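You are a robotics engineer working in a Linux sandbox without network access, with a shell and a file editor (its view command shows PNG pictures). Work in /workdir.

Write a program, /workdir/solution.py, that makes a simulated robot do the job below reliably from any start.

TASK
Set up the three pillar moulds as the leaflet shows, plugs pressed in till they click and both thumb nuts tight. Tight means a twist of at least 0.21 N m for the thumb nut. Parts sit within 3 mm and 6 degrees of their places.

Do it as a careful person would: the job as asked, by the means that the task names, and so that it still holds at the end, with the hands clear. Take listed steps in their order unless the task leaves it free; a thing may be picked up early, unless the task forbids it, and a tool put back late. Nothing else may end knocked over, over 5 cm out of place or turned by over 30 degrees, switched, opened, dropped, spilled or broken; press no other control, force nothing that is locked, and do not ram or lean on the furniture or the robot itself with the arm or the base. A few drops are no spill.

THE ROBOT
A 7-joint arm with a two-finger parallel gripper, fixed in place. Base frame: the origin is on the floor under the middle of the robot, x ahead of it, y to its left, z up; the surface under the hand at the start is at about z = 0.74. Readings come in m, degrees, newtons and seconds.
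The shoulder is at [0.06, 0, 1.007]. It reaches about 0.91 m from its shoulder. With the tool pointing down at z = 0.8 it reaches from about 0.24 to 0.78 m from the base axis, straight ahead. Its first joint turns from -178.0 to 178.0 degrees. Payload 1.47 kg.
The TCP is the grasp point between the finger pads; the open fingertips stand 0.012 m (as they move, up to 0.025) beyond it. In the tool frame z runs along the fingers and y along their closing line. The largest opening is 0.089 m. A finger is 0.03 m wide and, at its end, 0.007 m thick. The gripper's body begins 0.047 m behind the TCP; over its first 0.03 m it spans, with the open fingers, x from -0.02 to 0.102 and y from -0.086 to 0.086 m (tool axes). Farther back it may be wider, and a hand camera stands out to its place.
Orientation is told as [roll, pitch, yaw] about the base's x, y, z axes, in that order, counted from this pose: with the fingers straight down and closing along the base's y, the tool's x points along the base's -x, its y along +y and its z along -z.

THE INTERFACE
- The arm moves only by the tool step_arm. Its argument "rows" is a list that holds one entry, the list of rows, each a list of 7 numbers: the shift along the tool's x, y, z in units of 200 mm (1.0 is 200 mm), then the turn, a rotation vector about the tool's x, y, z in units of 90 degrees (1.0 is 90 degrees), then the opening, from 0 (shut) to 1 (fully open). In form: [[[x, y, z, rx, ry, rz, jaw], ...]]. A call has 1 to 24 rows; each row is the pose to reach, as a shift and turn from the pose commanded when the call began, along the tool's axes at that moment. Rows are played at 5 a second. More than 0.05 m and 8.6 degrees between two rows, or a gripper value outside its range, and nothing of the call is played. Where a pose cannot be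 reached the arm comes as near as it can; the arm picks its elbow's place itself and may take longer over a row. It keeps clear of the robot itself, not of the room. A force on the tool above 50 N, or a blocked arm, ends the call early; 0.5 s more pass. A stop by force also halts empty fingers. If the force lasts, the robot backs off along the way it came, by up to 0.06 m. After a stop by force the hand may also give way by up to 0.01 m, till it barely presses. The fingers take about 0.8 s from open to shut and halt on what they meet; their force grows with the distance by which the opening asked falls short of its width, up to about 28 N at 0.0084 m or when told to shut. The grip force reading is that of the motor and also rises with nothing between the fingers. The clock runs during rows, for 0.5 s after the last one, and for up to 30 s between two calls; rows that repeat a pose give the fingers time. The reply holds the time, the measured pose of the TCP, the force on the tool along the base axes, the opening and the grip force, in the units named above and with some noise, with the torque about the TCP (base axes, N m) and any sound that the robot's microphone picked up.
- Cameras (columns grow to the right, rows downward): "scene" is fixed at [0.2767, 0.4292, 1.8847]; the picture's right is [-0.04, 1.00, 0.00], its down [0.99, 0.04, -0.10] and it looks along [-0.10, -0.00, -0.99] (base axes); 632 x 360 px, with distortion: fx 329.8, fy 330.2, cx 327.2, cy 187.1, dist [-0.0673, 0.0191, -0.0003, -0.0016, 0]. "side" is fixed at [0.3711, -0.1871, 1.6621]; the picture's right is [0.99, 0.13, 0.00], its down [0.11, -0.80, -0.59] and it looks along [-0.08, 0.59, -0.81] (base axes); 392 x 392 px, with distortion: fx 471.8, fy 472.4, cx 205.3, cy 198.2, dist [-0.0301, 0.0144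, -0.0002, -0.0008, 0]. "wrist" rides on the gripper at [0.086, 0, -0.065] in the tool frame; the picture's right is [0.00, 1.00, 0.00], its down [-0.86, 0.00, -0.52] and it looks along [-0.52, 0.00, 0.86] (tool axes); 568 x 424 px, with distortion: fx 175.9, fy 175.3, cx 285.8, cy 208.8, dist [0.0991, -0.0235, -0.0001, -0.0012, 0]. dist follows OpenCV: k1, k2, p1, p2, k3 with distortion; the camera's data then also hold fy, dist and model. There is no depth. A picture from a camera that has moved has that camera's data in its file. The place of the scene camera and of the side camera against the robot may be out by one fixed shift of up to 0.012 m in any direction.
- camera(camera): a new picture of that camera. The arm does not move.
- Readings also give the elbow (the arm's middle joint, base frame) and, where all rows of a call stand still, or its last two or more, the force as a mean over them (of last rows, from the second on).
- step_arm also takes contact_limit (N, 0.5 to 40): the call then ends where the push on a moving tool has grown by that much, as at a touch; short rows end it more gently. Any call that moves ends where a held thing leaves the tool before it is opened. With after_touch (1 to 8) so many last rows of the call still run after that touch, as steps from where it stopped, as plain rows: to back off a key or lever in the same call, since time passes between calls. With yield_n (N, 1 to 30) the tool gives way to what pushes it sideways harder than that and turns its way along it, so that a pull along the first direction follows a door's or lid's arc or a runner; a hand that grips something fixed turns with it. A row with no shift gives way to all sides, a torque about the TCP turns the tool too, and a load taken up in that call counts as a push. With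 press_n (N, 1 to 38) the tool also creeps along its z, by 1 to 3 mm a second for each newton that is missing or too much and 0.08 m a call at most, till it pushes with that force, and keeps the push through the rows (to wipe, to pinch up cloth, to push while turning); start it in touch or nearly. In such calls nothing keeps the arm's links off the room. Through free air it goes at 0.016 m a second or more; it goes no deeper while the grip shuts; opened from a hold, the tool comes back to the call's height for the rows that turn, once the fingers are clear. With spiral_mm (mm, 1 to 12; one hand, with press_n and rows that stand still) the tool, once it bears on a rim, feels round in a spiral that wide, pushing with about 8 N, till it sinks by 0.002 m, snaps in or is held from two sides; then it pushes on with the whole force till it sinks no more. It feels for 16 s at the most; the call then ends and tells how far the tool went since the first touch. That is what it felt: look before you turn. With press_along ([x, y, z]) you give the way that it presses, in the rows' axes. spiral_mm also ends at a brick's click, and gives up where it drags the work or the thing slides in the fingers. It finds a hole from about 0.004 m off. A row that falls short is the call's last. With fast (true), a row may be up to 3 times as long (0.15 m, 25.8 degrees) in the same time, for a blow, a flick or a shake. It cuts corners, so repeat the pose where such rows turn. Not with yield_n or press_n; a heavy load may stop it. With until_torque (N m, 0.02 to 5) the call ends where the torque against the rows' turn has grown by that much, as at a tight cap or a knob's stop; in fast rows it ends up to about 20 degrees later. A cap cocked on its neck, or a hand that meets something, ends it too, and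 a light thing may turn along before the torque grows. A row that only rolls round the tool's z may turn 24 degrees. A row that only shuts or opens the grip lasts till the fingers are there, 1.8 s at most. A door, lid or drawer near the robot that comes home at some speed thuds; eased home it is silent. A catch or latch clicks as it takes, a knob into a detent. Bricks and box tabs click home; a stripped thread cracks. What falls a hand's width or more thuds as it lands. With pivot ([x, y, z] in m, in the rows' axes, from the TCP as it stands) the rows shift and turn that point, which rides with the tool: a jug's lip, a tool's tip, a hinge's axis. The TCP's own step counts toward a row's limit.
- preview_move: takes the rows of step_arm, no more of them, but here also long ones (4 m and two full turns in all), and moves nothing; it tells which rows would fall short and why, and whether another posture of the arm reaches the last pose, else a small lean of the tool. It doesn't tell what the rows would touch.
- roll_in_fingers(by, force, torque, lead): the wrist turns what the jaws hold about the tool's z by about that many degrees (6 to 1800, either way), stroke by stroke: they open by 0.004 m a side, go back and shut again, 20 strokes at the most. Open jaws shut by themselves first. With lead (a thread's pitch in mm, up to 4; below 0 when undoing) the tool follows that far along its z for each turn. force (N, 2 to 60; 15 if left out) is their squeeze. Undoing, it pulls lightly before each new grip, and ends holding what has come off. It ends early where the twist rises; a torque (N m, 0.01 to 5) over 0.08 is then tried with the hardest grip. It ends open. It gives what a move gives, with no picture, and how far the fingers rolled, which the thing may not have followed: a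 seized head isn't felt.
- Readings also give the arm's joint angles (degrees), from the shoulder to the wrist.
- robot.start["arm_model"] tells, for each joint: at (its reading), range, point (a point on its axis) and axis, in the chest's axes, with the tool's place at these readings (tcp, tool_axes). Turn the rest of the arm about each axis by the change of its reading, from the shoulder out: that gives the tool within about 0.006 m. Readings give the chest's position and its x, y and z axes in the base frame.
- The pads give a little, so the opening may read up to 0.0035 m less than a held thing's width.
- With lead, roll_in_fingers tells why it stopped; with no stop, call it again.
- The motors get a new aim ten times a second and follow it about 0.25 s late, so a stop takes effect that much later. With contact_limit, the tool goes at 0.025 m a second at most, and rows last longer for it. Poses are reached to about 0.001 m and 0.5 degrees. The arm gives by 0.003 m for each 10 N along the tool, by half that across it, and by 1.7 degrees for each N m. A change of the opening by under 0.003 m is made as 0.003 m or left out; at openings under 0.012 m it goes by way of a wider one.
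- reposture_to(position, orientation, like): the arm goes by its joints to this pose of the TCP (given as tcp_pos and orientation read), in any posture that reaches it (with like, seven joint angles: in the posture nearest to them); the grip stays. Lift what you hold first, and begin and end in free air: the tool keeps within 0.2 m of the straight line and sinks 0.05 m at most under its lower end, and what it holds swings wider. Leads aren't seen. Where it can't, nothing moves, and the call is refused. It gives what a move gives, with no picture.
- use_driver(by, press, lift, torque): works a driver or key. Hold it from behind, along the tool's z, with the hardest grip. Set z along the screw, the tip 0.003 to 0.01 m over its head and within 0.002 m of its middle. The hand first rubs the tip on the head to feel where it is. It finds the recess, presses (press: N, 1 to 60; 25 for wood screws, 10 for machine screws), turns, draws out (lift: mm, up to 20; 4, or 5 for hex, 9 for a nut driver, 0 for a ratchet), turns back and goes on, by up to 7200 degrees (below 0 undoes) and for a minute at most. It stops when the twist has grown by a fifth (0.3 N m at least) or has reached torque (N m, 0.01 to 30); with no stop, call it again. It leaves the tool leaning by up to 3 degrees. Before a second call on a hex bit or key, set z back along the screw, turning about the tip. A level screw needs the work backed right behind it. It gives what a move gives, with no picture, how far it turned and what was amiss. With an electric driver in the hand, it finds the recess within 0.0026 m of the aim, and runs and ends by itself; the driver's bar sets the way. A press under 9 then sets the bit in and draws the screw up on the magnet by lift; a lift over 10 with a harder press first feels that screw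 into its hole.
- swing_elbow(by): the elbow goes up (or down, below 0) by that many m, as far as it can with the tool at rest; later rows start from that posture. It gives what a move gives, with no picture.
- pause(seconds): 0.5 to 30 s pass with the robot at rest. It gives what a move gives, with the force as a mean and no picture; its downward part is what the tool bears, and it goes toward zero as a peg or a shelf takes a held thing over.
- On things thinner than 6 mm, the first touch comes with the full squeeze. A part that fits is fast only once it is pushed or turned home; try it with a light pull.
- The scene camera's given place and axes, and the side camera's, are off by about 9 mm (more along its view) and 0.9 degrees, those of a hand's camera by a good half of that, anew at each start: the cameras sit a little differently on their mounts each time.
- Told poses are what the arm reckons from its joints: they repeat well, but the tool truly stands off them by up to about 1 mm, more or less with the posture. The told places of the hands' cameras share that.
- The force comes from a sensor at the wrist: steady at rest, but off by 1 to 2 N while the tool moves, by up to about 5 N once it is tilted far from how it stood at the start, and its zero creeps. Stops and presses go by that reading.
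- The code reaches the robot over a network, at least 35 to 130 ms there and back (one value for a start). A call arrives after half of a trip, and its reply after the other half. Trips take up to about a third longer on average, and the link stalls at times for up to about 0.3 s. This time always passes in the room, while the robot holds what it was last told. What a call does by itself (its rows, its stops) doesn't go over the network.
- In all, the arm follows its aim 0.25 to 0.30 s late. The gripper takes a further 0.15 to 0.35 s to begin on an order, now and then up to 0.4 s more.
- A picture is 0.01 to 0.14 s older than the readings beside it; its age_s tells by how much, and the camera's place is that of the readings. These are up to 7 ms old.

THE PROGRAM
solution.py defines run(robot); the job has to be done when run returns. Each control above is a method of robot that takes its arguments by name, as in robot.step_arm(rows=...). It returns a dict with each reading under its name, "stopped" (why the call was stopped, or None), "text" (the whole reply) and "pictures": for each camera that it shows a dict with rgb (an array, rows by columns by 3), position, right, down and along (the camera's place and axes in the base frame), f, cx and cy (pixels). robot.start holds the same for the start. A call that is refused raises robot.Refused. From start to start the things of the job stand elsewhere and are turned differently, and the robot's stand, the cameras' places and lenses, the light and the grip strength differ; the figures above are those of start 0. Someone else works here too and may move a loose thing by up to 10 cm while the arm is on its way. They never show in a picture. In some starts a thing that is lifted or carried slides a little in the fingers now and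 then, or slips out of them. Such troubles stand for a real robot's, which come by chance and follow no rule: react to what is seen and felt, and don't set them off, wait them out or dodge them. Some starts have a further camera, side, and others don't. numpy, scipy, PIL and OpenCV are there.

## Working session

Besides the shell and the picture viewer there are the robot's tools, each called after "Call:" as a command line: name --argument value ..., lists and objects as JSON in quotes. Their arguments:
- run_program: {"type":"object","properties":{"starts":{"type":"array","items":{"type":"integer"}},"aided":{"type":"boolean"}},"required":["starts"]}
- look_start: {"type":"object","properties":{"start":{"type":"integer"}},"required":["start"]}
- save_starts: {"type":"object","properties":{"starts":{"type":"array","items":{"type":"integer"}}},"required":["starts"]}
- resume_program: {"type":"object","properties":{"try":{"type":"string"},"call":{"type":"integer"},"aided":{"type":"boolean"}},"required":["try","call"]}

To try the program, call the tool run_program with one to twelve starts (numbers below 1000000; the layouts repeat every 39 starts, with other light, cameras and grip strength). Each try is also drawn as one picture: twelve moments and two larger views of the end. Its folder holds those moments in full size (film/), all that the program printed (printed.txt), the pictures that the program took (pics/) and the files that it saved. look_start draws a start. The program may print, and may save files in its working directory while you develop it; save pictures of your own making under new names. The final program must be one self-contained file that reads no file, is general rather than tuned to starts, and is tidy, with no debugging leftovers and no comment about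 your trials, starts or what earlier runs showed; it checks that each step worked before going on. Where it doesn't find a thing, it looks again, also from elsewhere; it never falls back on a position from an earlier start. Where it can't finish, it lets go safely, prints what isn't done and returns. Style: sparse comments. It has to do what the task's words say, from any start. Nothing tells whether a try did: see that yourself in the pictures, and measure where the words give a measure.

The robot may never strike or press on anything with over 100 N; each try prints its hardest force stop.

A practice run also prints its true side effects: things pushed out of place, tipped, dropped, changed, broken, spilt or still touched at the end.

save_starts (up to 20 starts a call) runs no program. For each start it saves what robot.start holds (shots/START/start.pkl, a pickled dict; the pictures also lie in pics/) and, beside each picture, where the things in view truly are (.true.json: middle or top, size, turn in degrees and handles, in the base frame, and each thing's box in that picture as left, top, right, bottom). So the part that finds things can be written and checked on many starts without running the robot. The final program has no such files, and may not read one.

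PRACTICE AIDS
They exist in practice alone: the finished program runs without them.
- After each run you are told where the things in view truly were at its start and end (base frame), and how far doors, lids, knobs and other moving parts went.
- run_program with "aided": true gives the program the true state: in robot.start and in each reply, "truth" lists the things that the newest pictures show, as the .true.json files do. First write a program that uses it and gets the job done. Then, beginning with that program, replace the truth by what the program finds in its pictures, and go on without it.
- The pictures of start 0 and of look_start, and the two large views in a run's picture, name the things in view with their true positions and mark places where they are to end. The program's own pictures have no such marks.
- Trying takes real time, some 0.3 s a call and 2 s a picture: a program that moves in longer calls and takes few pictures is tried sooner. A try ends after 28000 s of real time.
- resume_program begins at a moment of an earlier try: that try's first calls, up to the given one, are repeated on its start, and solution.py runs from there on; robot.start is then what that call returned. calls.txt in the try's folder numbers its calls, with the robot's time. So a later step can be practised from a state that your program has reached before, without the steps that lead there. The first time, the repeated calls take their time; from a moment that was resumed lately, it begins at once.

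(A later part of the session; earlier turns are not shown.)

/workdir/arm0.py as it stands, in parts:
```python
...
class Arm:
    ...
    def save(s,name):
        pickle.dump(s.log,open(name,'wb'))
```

View /workdir/runs/041_start277/film.png

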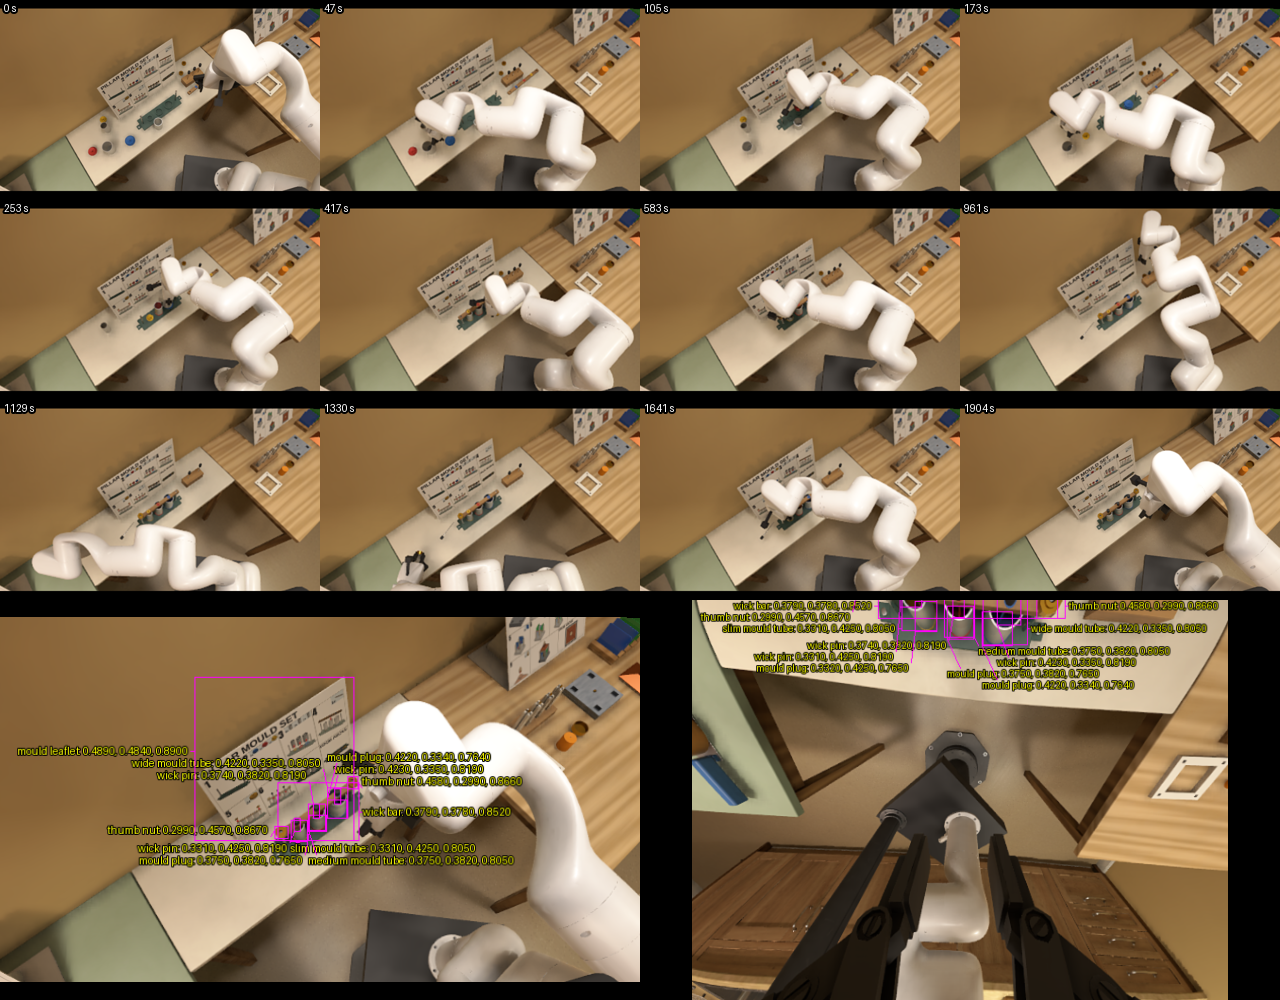

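Call:
run_program --starts '[283,284,285,286,287,288,289,290,291,292,293,294]'

```text
start 283: the program ran to its end; ended at 984 s after 379 calls; force stops 0; side effects: none; picture: runs/042_start283/film.png
truly, at the start (base frame, m): slim mould tube middle [0.231, 0.536, 0.78], turned 61.0 degrees; wick pin middle [0.493, 0.149, 0.806], turned 139.0 degrees; medium mould tube middle [0.024, 0.619, 0.78], turned 29.0 degrees; wick pin middle [0.523, 0.123, 0.806], turned 139.0 degrees; wide mould tube middle [0.147, 0.624, 0.78], turned -1.0 degrees; wick pin middle [0.553, 0.097, 0.806], turned 139.0 degrees; wick bar middle [0.526, 0.037, 0.747], turned -48.0 degrees; mould plug middle [0.084, 0.714, 0.752], turned 19.0 degrees; mould plug middle [0.173, 0.435, 0.752], turned 72.0 degrees; mould plug middle [0.087, 0.524, 0.752], turned -85.0 degrees; thumb nut middle [0.408, 0.07, 0.747], turned -143.0 degrees; thumb nut middle [0.331, 0.181, 0.747], turned -104.0 degrees; mould leaflet middle [0.455, 0.34, 0.89], turned -45.0 degrees
truly, at the end (base frame, m): slim mould tube middle [0.261, 0.354, 0.805], turned 81.0 degrees; wick pin middle [0.351, 0.263, 0.819], turned 160.0 degrees; medium mould tube middle [0.304, 0.312, 0.805], turned 19.0 degrees; wick pin middle [0.305, 0.311, 0.819], turned 147.0 degrees; wide mould tube middle [0.352, 0.264, 0.805], turned 4.0 degrees; wick pin middle [0.262, 0.355, 0.819], turned 149.0 degrees; wick bar middle [0.308, 0.307, 0.852], turned -45.0 degrees; mould plug middle [0.261, 0.354, 0.765], turned 99.0 degrees; mould plug middle [0.304, 0.311, 0.765], turned 57.0 degrees; mould plug middle [0.351, 0.264, 0.765], turned 167.0 degrees; thumb nut middle [0.228, 0.387, 0.867], turned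 107.0 degrees; thumb nut middle [0.387, 0.228, 0.866], turned 70.0 degrees; mould leaflet middle [0.455, 0.34, 0.89], turned -45.0 degrees
Done.

start 284: the program ran to its end; ended at 1009 s after 370 calls; force stops 0; side effects: none; picture: runs/042_start284/film.png
truly, at the start (base frame, m): slim mould tube middle [0.066, 0.457, 0.78], turned -93.0 degrees; wick pin middle [0.389, 0.275, 0.806], turned 135.0 degrees; medium mould tube middle [0.072, 0.673, 0.78], turned -179.0 degrees; wick pin middle [0.417, 0.246, 0.806], turned 135.0 degrees; wide mould tube middle [-0.041, 0.606, 0.78], turned 9.0 degrees; wick pin middle [0.445, 0.218, 0.806], turned 135.0 degrees; wick bar middle [0.369, 0.159, 0.747], turned -50.0 degrees; mould plug middle [0.015, 0.774, 0.752], turned -114.0 degrees; mould plug middle [-0.124, 0.684, 0.752], turned 48.0 degrees; mould plug middle [0.046, 0.577, 0.752], turned -48.0 degrees; thumb nut middle [0.511, 0.075, 0.747], turned -142.0 degrees; thumb nut middle [0.488, 0.358, 0.747], turned 60.0 degrees; mould leaflet middle [0.292, 0.521, 0.89], turned -43.0 degrees
truly, at the end (base frame, m): slim mould tube middle [0.155, 0.461, 0.805], turned -78.0 degrees; wick pin middle [0.246, 0.369, 0.819], turned 134.0 degrees; medium mould tube middle [0.198, 0.417, 0.805], turned 122.0 degrees; wick pin middle [0.198, 0.417, 0.819], turned 134.0 degrees; wide mould tube middle [0.245, 0.37, 0.805], turned -2.0 degrees; wick pin middle [0.156, 0.46, 0.819], turned 133.0 degrees; wick bar middle [0.202, 0.414, 0.852], turned -45.0 degrees; mould plug middle [0.155, 0.46, 0.765], turned 152.0 degrees; mould plug middle [0.198, 0.417, 0.765], turned 32.0 degrees; mould plug middle [0.245, 0.37, 0.765], turned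 177.0 degrees; thumb nut middle [0.122, 0.493, 0.867], turned 124.0 degrees; thumb nut middle [0.281, 0.334, 0.866], turned -137.0 degrees; mould leaflet middle [0.292, 0.521, 0.89], turned -43.0 degrees
Done.

start 285: the program ran to its end; ended at 391 s after 221 calls; force stops 0; side effects: none; picture: runs/042_start285/film.png
truly, at the start (base frame, m): slim mould tube middle [0.485, 0.287, 0.78], turned -115.0 degrees; wick pin middle [0.419, -0.285, 0.806], turned 88.0 degrees; medium mould tube middle [0.436, 0.211, 0.78], turned 97.0 degrees; wick pin middle [0.418, -0.325, 0.806], turned 88.0 degrees; wide mould tube middle [0.327, 0.207, 0.78], turned 64.0 degrees; wick pin middle [0.417, -0.365, 0.806], turned 88.0 degrees; wick bar middle [0.351, -0.508, 0.747], turned 92.0 degrees; mould plug middle [0.313, 0.077, 0.752], turned 152.0 degrees; mould plug middle [0.406, 0.309, 0.752], turned -124.0 degrees; mould plug middle [0.447, -0.094, 0.752], turned -69.0 degrees; thumb nut middle [0.464, -0.487, 0.747], turned -26.0 degrees; thumb nut middle [0.544, -0.385, 0.747], turned -134.0 degrees; mould leaflet middle [0.545, -0.05, 0.89], turned -90.0 degrees
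truly, at the end (base frame, m): slim mould tube middle [0.385, 0.016, 0.805], turned -90.0 degrees; wick pin middle [0.422, -0.285, 0.806], turned 88.0 degrees; medium mould tube middle [0.385, -0.044, 0.805], turned 46.0 degrees; wick pin middle [0.418, -0.325, 0.806], turned 88.0 degrees; wide mould tube middle [0.386, -0.112, 0.805], turned 74.0 degrees; wick pin middle [0.417, -0.365, 0.806], turned 88.0 degrees; wick bar middle [0.372, -0.212, 0.749], turned -180.0 degrees; mould plug middle [0.385, 0.016, 0.765], turned -143.0 degrees; mould plug middle [0.385, -0.045, 0.765], turned -170.0 degrees; mould plug middle [0.385, -0.112, 0.765], turned 0.0 degrees; thumb nut middle [0.464, -0.487, 0.747], turned -26.0 degrees; thumb nut middle [0.544, -0.385, 0.747], turned -134.0 degrees; mould leaflet middle [0.545, -0.05, 0.89], turned -90.0 degrees
Setback: the medium tube is not where it was.
Setback: stopped in row 17: the held thing left the tool; the commanded pose is now the measured one.
Not done: bar not found, nut not fitted, nut not fitted, pin not fitted, pin not fitted, pin not fitted, nuts not tight.

start 286: the program ran to its end; ended at 1191 s after 432 calls; force stops 0; side effects: none; picture: runs/042_start286/film.png
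truly, at the start (base frame, m): slim mould tube middle [0.52, 0.587, 0.78], turned 84.0 degrees; wick pin middle [0.577, -0.09, 0.806], turned 83.0 degrees; medium mould tube middle [0.577, 0.447, 0.78], turned -148.0 degrees; wick pin middle [0.572, -0.13, 0.806], turned 83.0 degrees; wide mould tube middle [0.481, 0.4, 0.78], turned 94.0 degrees; wick pin middle [0.567, -0.169, 0.806], turned 83.0 degrees; wick bar middle [0.474, -0.17, 0.747], turned 80.0 degrees; mould plug middle [0.489, 0.488, 0.752], turned 10.0 degrees; mould plug middle [0.697, 0.346, 0.752], turned 15.0 degrees; mould plug middle [0.468, 0.323, 0.752], turned 15.0 degrees; thumb nut middle [0.562, -0.269, 0.747], turned 135.0 degrees; thumb nut middle [0.638, -0.239, 0.747], turned 125.0 degrees; pin block middle [0.573, -0.129, 0.76], turned -97.0 degrees; corner post middle [0.4, -0.505, 0.81], turned -90.0 degrees; mould leaflet middle [0.685, 0.036, 0.89], turned -88.0 degrees; corner post middle [0.4, -0.555, 0.81], turned -90.0 degrees
truly, at the end (base frame, m): slim mould tube middle [0.535, 0.217, 0.805], turned 99.0 degrees; wick pin middle [0.535, 0.087, 0.819], turned 71.0 degrees; medium mould tube middle [0.535, 0.155, 0.805], turned -135.0 degrees; wick pin middle [0.536, 0.155, 0.819], turned 81.0 degrees; wide mould tube middle [0.535, 0.088, 0.805], turned 94.0 degrees; wick pin middle [0.535, 0.215, 0.819], turned 86.0 degrees; wick bar middle [0.536, 0.15, 0.852], turned -90.0 degrees; mould plug middle [0.535, 0.216, 0.765], turned 50.0 degrees; mould plug middle [0.535, 0.155, 0.765], turned 6.0 degrees; mould plug middle [0.535, 0.088, 0.765], turned -109.0 degrees; thumb nut middle [0.535, 0.262, 0.867], turned 51.0 degrees; thumb nut middle [0.535, 0.038, 0.866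], turned -128.0 degrees; mould leaflet middle [0.685, 0.036, 0.89], turned -88.0 degrees
Setback: stopped in row 4: the held thing left the tool; the commanded pose is now the measured one.
Setback: the medium tube does not go home.
Done.

start 287: the program ran to its end; ended at 990 s after 344 calls; force stops 0; side effects: none; picture: runs/042_start287/film.png
truly, at the start (base frame, m): slim mould tube middle [0.14, 0.699, 0.78], turned -153.0 degrees; wick pin middle [0.496, 0.184, 0.806], turned 112.0 degrees; medium mould tube middle [0.054, 0.556, 0.78], turned 59.0 degrees; wick pin middle [0.511, 0.147, 0.806], turned 112.0 degrees; wide mould tube middle [0.206, 0.604, 0.78], turned -167.0 degrees; wick pin middle [0.526, 0.11, 0.806], turned 112.0 degrees; wick bar middle [0.453, 0.061, 0.747], turned -43.0 degrees; mould plug middle [0.028, 0.485, 0.752], turned 174.0 degrees; mould plug middle [0.111, 0.35, 0.752], turned 64.0 degrees; mould plug middle [0.144, 0.504, 0.752], turned 2.0 degrees; thumb nut middle [0.613, 0.066, 0.747], turned -130.0 degrees; thumb nut middle [0.416, 0.304, 0.747], turned 82.0 degrees; mould leaflet middle [0.43, 0.411, 0.89], turned -44.0 degrees; pin block middle [0.512, 0.148, 0.76], turned -68.0 degrees
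truly, at the end (base frame, m): slim mould tube middle [0.226, 0.39, 0.805], turned 142.0 degrees; wick pin middle [0.316, 0.298, 0.819], turned 109.0 degrees; medium mould tube middle [0.269, 0.347, 0.805], turned 29.0 degrees; wick pin middle [0.269, 0.346, 0.819], turned 116.0 degrees; wide mould tube middle [0.316, 0.299, 0.805], turned 133.0 degrees; wick pin middle [0.226, 0.389, 0.819], turned 122.0 degrees; wick bar middle [0.273, 0.342, 0.852], turned -45.0 degrees; mould plug middle [0.226, 0.39, 0.765], turned -159.0 degrees; mould plug middle [0.269, 0.346, 0.765], turned 44.0 degrees; mould plug middle [0.316, 0.299, 0.765], turned -102.0 degrees; thumb nut middle [0.193, 0.422, 0.867], turned 118.0 degrees; thumb nut middle [0.351, 0.264, 0.866], turned -85.0 degrees; mould leaflet middle [0.43, 0.411, 0.89], turned -44.0 degrees
Done.

start 288: the program ran to its end; ended at 1026 s after 373 calls; force stops 0; side effects: none; picture: runs/042_start288/film.png
truly, at the start (base frame, m): slim mould tube middle [0.498, 0.39, 0.78], turned 54.0 degrees; wick pin middle [0.405, -0.2, 0.806], turned 111.0 degrees; medium mould tube middle [0.447, 0.135, 0.78], turned 47.0 degrees; wick pin middle [0.419, -0.237, 0.806], turned 111.0 degrees; wide mould tube middle [0.352, 0.475, 0.78], turned -112.0 degrees; wick pin middle [0.433, -0.275, 0.806], turned 111.0 degrees; wick bar middle [0.309, -0.142, 0.747], turned -78.0 degrees; mould plug middle [0.321, 0.329, 0.752], turned 60.0 degrees; mould plug middle [0.438, 0.257, 0.752], turned -168.0 degrees; mould plug middle [0.354, 0.218, 0.752], turned -67.0 degrees; thumb nut middle [0.521, -0.238, 0.747], turned -127.0 degrees; thumb nut middle [0.398, -0.438, 0.747], turned -155.0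 degrees; mould leaflet middle [0.544, 0.05, 0.89], turned -90.0 degrees; pin block middle [0.42, -0.236, 0.76], turned -69.0 degrees
truly, at the end (base frame, m): slim mould tube middle [0.386, 0.116, 0.805], turned 59.0 degrees; wick pin middle [0.385, -0.012, 0.819], turned 112.0 degrees; medium mould tube middle [0.386, 0.055, 0.805], turned -13.0 degrees; wick pin middle [0.385, 0.054, 0.819], turned 113.0 degrees; wide mould tube middle [0.386, -0.012, 0.805], turned -127.0 degrees; wick pin middle [0.386, 0.116, 0.819], turned 117.0 degrees; wick bar middle [0.386, 0.049, 0.852], turned -90.0 degrees; mould plug middle [0.385, 0.116, 0.765], turned 78.0 degrees; mould plug middle [0.385, 0.055, 0.765], turned 168.0 degrees; mould plug middle [0.385, -0.012, 0.765], turned -54.0 degrees; thumb nut middle [0.385, -0.062, 0.866], turned -46.0 degrees; thumb nut middle [0.385, 0.162, 0.867], turned 129.0 degrees; mould leaflet middle [0.544, 0.05, 0.89], turned -90.0 degrees
Setback: the yellow plug is not where it was.
Done.

start 289: the program ran to its end; ended at 935 s after 307 calls; force stops 0; side effects: none; picture: runs/042_start289/film.png
truly, at the start (base frame, m): slim mould tube middle [0.467, 0.538, 0.78], turned -19.0 degrees; wick pin middle [0.4, -0.108, 0.806], turned 80.0 degrees; medium mould tube middle [0.419, 0.304, 0.78], turned -36.0 degrees; wick pin middle [0.392, -0.148, 0.806], turned 80.0 degrees; wide mould tube middle [0.477, 0.455, 0.78], turned 16.0 degrees; wick pin middle [0.385, -0.187, 0.806], turned 80.0 degrees; wick bar middle [0.416, -0.37, 0.747], turned -4.0 degrees; mould plug middle [0.336, 0.268, 0.752], turned -174.0 degrees; mould plug middle [0.331, 0.534, 0.752], turned -104.0 degrees;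 mould plug middle [0.319, 0.021, 0.752], turned -24.0 degrees; thumb nut middle [0.443, -0.018, 0.747], turned 95.0 degrees; thumb nut middle [0.452, -0.297, 0.747], turned -19.0 degrees; mould leaflet middle [0.53, 0.067, 0.89], turned -88.0 degrees; pin block middle [0.393, -0.147, 0.76], turned -100.0 degrees
truly, at the end (base frame, m): slim mould tube middle [0.385, 0.167, 0.805], turned -15.0 degrees; wick pin middle [0.385, 0.037, 0.819], turned 82.0 degrees; medium mould tube middle [0.385, 0.105, 0.805], turned -56.0 degrees; wick pin middle [0.385, 0.104, 0.819], turned 82.0 degrees; wide mould tube middle [0.385, 0.038, 0.805], turned 16.0 degrees; wick pin middle [0.385, 0.165, 0.819], turned 81.0 degrees; wick bar middle [0.386, 0.099, 0.852], turned -90.0 degrees; mould plug middle [0.385, 0.166, 0.765], turned -172.0 degrees; mould plug middle [0.385, 0.105, 0.765], turned -141.0 degrees; mould plug middle [0.385, 0.038, 0.765], turned -98.0 degrees; thumb nut middle [0.385, 0.212, 0.867], turned 146.0 degrees; thumb nut middle [0.385, -0.012, 0.866], turned 56.0 degrees; mould leaflet middle [0.53, 0.067, 0.89], turned -88.0 degrees; pin block middle [0.391, -0.147, 0.76], turned -100.0 degrees
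Done.

start 290: the program ran to its end; ended at 1122 s after 371 calls; force stops 0; side effects: none; picture: runs/042_start290/film.png
truly, at the start (base frame, m): slim mould tube middle [0.641, 0.008, 0.78], turned 164.0 degrees; wick pin middle [0.626, -0.347, 0.806], turned 95.0 degrees; medium mould tube middle [0.649, 0.28, 0.78], turned -49.0 degrees; wick pin middle [0.629, -0.386, 0.806], turned 95.0 degrees; wide mould tube middle [0.603, 0.196, 0.78], turned 21.0 degrees; wick pin middle [0.633, -0.426, 0.806], turned 95.0 degrees; wick bar middle [0.525, -0.48, 0.747], turned -99.0 degrees; mould plug middle [0.531, 0.067, 0.752], turned -134.0 degrees; mould plug middle [0.518, 0.212, 0.752], turned -105.0 degrees; mould plug middle [0.714, 0.139, 0.752], turned 78.0 degrees; thumb nut middle [0.726, -0.424, 0.747], turned 107.0 degrees; thumb nut middle [0.705, -0.555, 0.747], turned -149.0 degrees
truly, at the end (base frame, m): slim mould tube middle [0.585, -0.083, 0.805], turned 169.0 degrees; wick pin middle [0.585, -0.084, 0.819], turned 103.0 degrees; medium mould tube middle [0.585, -0.145, 0.805], turned -94.0 degrees; wick pin middle [0.585, -0.144, 0.819], turned 88.0 degrees; wide mould tube middle [0.586, -0.212, 0.805], turned 51.0 degrees; wick pin middle [0.585, -0.211, 0.819], turned 64.0 degrees; wick bar middle [0.586, -0.149, 0.852], turned -90.0 degrees; mould plug middle [0.585, -0.084, 0.765], turned -63.0 degrees; mould plug middle [0.585, -0.145, 0.765], turned -146.0 degrees; mould plug middle [0.585, -0.212, 0.765], turned -53.0 degrees; thumb nut middle [0.585, -0.262, 0.866], turned -165.0 degrees; thumb nut middle [0.585, -0.038, 0.867], turned 164.0 degrees
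Done.

start 291: the program ran to its end; ended at 918 s after 324 calls; force stops 0; side effects: none; picture: runs/042_start291/film.png
truly, at the start (base frame, m): slim mould tube middle [0.028, 0.719, 0.78], turned -65.0 degrees; wick pin middle [0.499, 0.231, 0.806], turned 132.0 degrees; medium mould tube middle [0.187, 0.629, 0.78], turned -51.0 degrees; wick pin middle [0.526, 0.201, 0.806], turned 132.0 degrees; wide mould tube middle [0.054, 0.603, 0.78], turned 157.0 degrees; wick pin middle [0.553, 0.172, 0.806], turned 132.0 degrees; wick bar middle [0.579, 0.026, 0.747], turned -34.0 degrees; mould plug middle [0.182, 0.532, 0.752], turned 7.0 degrees; mould plug middle [0.113, 0.48, 0.752], turned 26.0 degrees; mould plug middle [0.211, 0.345, 0.752], turned -20.0 degrees; thumb nut middle [0.613, 0.101, 0.747], turned -18.0 degrees; thumb nut middle [0.449, 0.167, 0.747], turned 123.0 degrees
truly, at the end (base frame, m): slim mould tube middle [0.261, 0.425, 0.805], turned -51.0 degrees; wick pin middle [0.352, 0.334, 0.819], turned 126.0 degrees; medium mould tube middle [0.304, 0.382, 0.805], turned -56.0 degrees; wick pin middle [0.305, 0.382, 0.819], turned 123.0 degrees; wide mould tube middle [0.351, 0.335, 0.805], turned 161.0 degrees; wick pin middle [0.262, 0.424, 0.819], turned 122.0 degrees; wick bar middle [0.309, 0.378, 0.852], turned -45.0 degrees; mould plug middle [0.261, 0.425, 0.765], turned 56.0 degrees; mould plug middle [0.304, 0.382, 0.765], turned 21.0 degrees; mould plug middle [0.351, 0.334, 0.765], turned -109.0 degrees; thumb nut middle [0.387, 0.299, 0.866], turned 54.0 degrees; thumb nut middle [0.228, 0.457, 0.867], turned -47.0 degrees; mould leaflet middle [0.423, 0.452, 0.89], turned -45.0 degrees
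Done.

start 292: the program ran to its end; ended at 324 s after 187 calls; force stops 0; side effects: md bar on the floor; picture: runs/042_start292/film.png
truly, at the start (base frame, m): slim mould tube middle [0.134, 0.423, 0.78], turned 61.0 degrees; wick pin middle [0.461, 0.255, 0.806], turned 138.0 degrees; medium mould tube middle [0.065, 0.662, 0.78], turned 26.0 degrees; wick pin middle [0.49, 0.228, 0.806], turned 138.0 degrees; wide mould tube middle [0.132, 0.58, 0.78], turned 153.0 degrees; wick pin middle [0.52, 0.201, 0.806], turned 138.0 degrees; wick bar middle [0.495, 0.094, 0.747], turned -45.0 degrees; mould plug middle [0.007, 0.595, 0.752], turned -129.0 degrees; mould plug middle [-0.035, 0.678, 0.752], turned -90.0 degrees; mould plug middle [0.25, 0.34, 0.752], turned -138.0 degrees; thumb nut middle [0.579, 0.263, 0.747], turned 178.0 degrees; thumb nut middle [0.346, 0.194, 0.747], turned 5.0 degrees; mould leaflet middle [0.351, 0.524, 0.89], turned -51.0 degrees; pin block middle [0.491, 0.229, 0.76], turned -42.0 degrees
truly, at the end (base frame, m): slim mould tube middle [0.261, 0.425, 0.805], turned 87.0 degrees; wick pin middle [0.461, 0.255, 0.806], turned 138.0 degrees; medium mould tube middle [0.304, 0.382, 0.805], turned 17.0 degrees; wick pin middle [0.49, 0.228, 0.806], turned 138.0 degrees; wide mould tube middle [0.351, 0.335, 0.805], turned 163.0 degrees; wick pin middle [0.52, 0.201, 0.806], turned 138.0 degrees; wick bar middle [0.481, -0.115, 0.007], turned 134.0 degrees; mould plug middle [0.261, 0.425, 0.765], turned -99.0 degrees; mould plug middle [0.304, 0.382, 0.765], turned -98.0 degrees; mould plug middle [0.351, 0.334, 0.765], turned 146.0 degrees; thumb nut middle [0.579, 0.263, 0.747], turned 178.0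 degrees; thumb nut middle [0.346, 0.194, 0.747], turned 5.0 degrees; mould leaflet middle [0.351, 0.524, 0.89], turned -51.0 degrees
Setback: the bar is not where it was.
Not done: bar not found, nut not fitted, nut not fitted, pin not fitted, pin not fitted, pin not fitted, nuts not tight.

start 293: the program ran to its end; ended at 481 s after 207 calls; force stops 0; side effects: none; picture: runs/042_start293/film.png
truly, at the start (base frame, m): slim mould tube middle [0.854, -0.17, 0.78], turned -179.0 degrees; wick pin middle [0.304, -0.535, 0.806], turned 55.0 degrees; medium mould tube middle [0.727, -0.006, 0.78], turned -100.0 degrees; wick pin middle [0.281, -0.567, 0.806], turned 55.0 degrees; wide mould tube middle [0.809, -0.053, 0.78], turned 117.0 degrees; wick pin middle [0.258, -0.6, 0.806], turned 55.0 degrees; wick bar middle [0.225, -0.499, 0.747], turned -136.0 degrees; mould plug middle [0.781, -0.214, 0.752], turned -120.0 degrees; mould plug middle [0.587, -0.168, 0.752], turned -124.0 degrees; mould plug middle [0.699, -0.119, 0.752], turned -17.0 degrees; thumb nut middle [0.221, -0.693, 0.747], turned -63.0 degrees; thumb nut middle [0.399, -0.613, 0.747], turned 40.0 degrees
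truly, at the end (base frame, m): slim mould tube middle [0.854, -0.17, 0.78], turned -179.0 degrees; wick pin middle [0.304, -0.535, 0.806], turned 55.0 degrees; medium mould tube middle [0.727, -0.006, 0.78], turned -100.0 degrees; wick pin middle [0.281, -0.567, 0.806], turned 55.0 degrees; wide mould tube middle [0.809, -0.053, 0.78], turned 117.0 degrees; wick pin middle [0.258, -0.6, 0.806], turned 55.0 degrees; wick bar middle [0.225, -0.499, 0.747], turned -136.0 degrees; mould plug middle [0.777, -0.297, 0.752], turned -121.0 degrees; mould plug middle [0.488, -0.34, 0.765], turned -91.0 degrees; mould plug middle [0.44, -0.387, 0.765], turned -126.0 degrees; thumb nut middle [0.221, -0.693, 0.747], turned -63.0 degrees; thumb nut middle [0.399, -0.613, 0.747], turned 40.0 degrees; mould leaflet middle [0.581, -0.405, 0.89], turned -130.0 degrees
Setback: there is no clear way for the hand.
Setback: the yellow plug is not where it was.
Not done: yellow plug not found, wide tube not fitted, medium tube not fitted, slim tube not fitted, bar not fitted, nut not fitted, nut not fitted, pin not fitted, pin not fitted, pin not fitted, nuts not tight.

start 294: the program ran to its end; ended at 974 s after 336 calls; force stops 0; side effects: none; picture: runs/042_start294/film.png
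truly, at the start (base frame, m): slim mould tube middle [0.163, 0.793, 0.78], turned -85.0 degrees; wick pin middle [0.532, 0.245, 0.806], turned 126.0 degrees; medium mould tube middle [0.289, 0.542, 0.78], turned 64.0 degrees; wick pin middle [0.555, 0.213, 0.806], turned 126.0 degrees; wide mould tube middle [0.18, 0.544, 0.78], turned -157.0 degrees; wick pin middle [0.579, 0.18, 0.806], turned 126.0 degrees; wick bar middle [0.555, 0.096, 0.747], turned -41.0 degrees; mould plug middle [0.198, 0.719, 0.752], turned -178.0 degrees; mould plug middle [0.225, 0.628, 0.752], turned 85.0 degrees; mould plug middle [0.307, 0.348, 0.752], turned 148.0 degrees; thumb nut middle [0.4, 0.254, 0.747], turned 161.0 degrees; thumb nut middle [0.699, 0.157, 0.747], turned 178.0 degrees; mould leaflet middle [0.494, 0.481, 0.89], turned -46.0 degrees; pin block middle [0.556, 0.214, 0.76], turned -54.0 degrees
truly, at the end (base frame, m): slim mould tube middle [0.332, 0.426, 0.805], turned -164.0 degrees; wick pin middle [0.423, 0.334, 0.819], turned 127.0 degrees; medium mould tube middle [0.375, 0.382, 0.805], turned 35.0 degrees; wick pin middle [0.375, 0.382, 0.819], turned 126.0 degrees; wide mould tube middle [0.423, 0.334, 0.805], turned -142.0 degrees; wick pin middle [0.332, 0.425, 0.819], turned 126.0 degrees; wick bar middle [0.379, 0.378, 0.852], turned -45.0 degrees; mould plug middle [0.332, 0.425, 0.765], turned -130.0 degrees; mould plug middle [0.375, 0.382, 0.765], turned 61.0 degrees; mould plug middle [0.422, 0.334, 0.765], turned 68.0 degrees; thumb nut middle [0.458, 0.299, 0.866], turned -26.0 degrees; thumb nut middle [0.299, 0.457, 0.867], turned 32.0 degrees; mould leaflet middle [0.494, 0.481, 0.89], turned -46.0 degrees
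Done.
```

View /workdir/runs/042_start292/film.png

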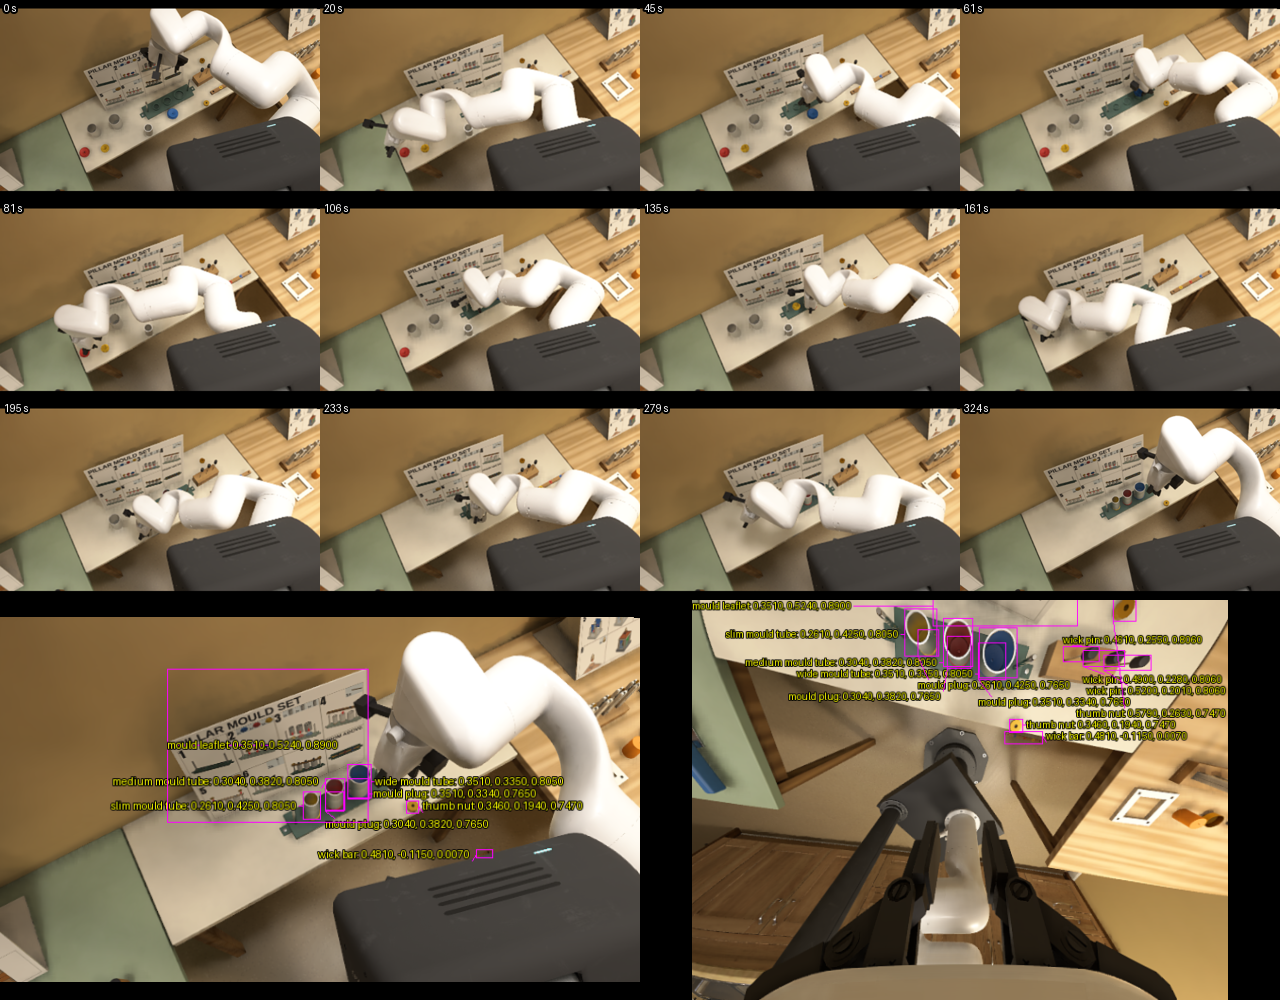

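View /workdir/runs/042_start293/film.png

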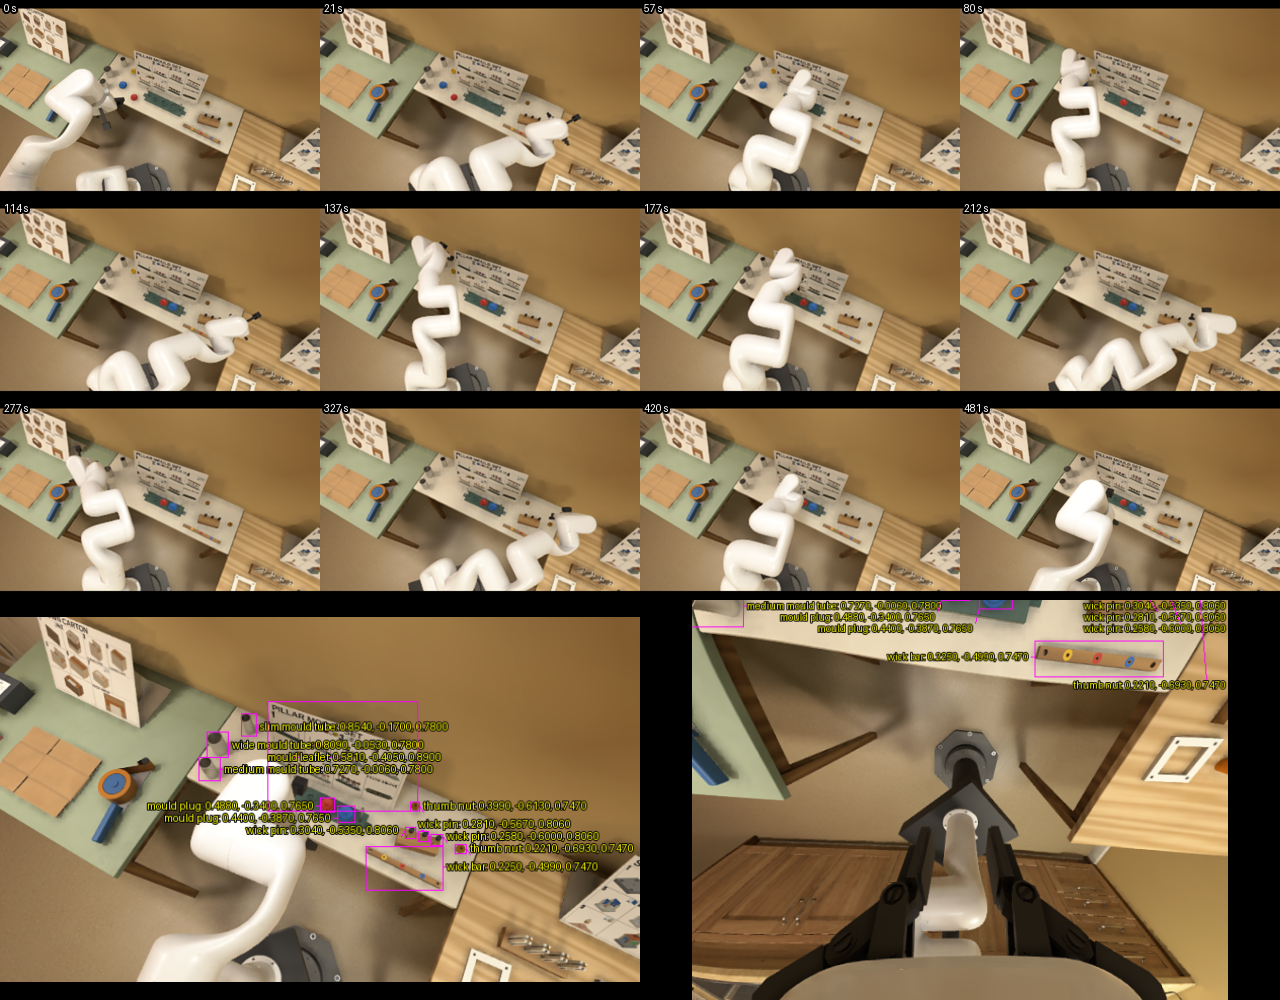

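```bash
cd /workdir && cp -r src src_v5; for s in 292; do awk '{printf "%s:%s:%s ", $1,$2,substr($4,1,4)}' runs/042_start$s/calls.txt | cut -c1-4000 | tr ' ' '\n' | sed -n 112,142p | tr '\n' ' '; echo; ls runs/042_start$s/pics | grep png | sed -n 36,56p | tr '\n' ' '; done
```

```text
112:207.7:step 113:207.8:came 114:210.4:step 115:210.5:came 116:215.6:step 117:215.7:came 118:216.8:step 119:219.6:step 120:221.8:step 121:221.9:came 122:233.3:step 123:236.0:step 124:236.1:came 125:238.6:step 126:241.5:step 127:242.9:step 128:244.4:step 129:244.5:came 130:249.5:step 131:250.4:swin 132:250.5:came 133:255.8:step 134:256.0:came 135:257.5:step 136:261.4:step 137:262.3:repo 138:263.2:repo 139:267.0:step 140:267.9:swin 141:268.0:came 142:270.1:step 
123_wrist.png 125_wrist.png 130_wrist.png 132_wrist.png 138_wrist.png 140_wrist.png 142_wrist.png 147_wrist.png 151_wrist.png 156_wrist.png 160_wrist.png 162_wrist.png 170_wrist.png 172_wrist.png 174_wrist.png 176_wrist.png 178_wrist.png 181_wrist.png 183_wrist.png 185_wrist.png 187_wrist.png 
```

```bash
cd /workdir && ls runs/042_start285/pics | grep png | tail -24 | tr '\n' ' '; ls runs/042_start293/pics | grep png | tail -50 | head -30| tr '\n' ' '; python - <<'E'
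from PIL import Image
import glob
p5=sorted(glob.glob('runs/042_start285/pics/*_wrist.png'))
fs=['runs/042_start292/pics/%s_wrist.png'%k for k in ('160','162','172')]+[p5[-22],p5[-19],p5[-18]]
W=Image.new('RGB',(568*3,424*2))
for i,f in enumerate(fs):
    W.paste(Image.open(f),(568*(i%3),424*(i//3)))
W.save('/tmp/m292.png')
E
```

```text
185_wrist.png 188_wrist.png 192_wrist.png 202_wrist.png 204_wrist.png 206_wrist.png 208_wrist.png 210_wrist.png 213_wrist.png 216_wrist.png 219_wrist.png 221_wrist.png 223_wrist.png 225_wrist.png 227_wrist.png 231_wrist.png 234_wrist.png 237_wrist.png 239_wrist.png 241_wrist.png 243_wrist.png 245_wrist.png 248_wrist.png 251_wrist.png 066_wrist.png 073_wrist.png 082_wrist.png 085_wrist.png 088_wrist.png 090_wrist.png 092_wrist.png 095_wrist.png 097_wrist.png 100_wrist.png 102_wrist.png 112_wrist.png 115_wrist.png 117_wrist.png 119_wrist.png 122_wrist.png 124_wrist.png 126_wrist.png 130_wrist.png 134_wrist.png 138_wrist.png 143_wrist.png 148_wrist.png 152_wrist.png 155_wrist.png 157_wrist.png 159_wrist.png 162_wrist.png 165_wrist.png 168_wrist.png 
```

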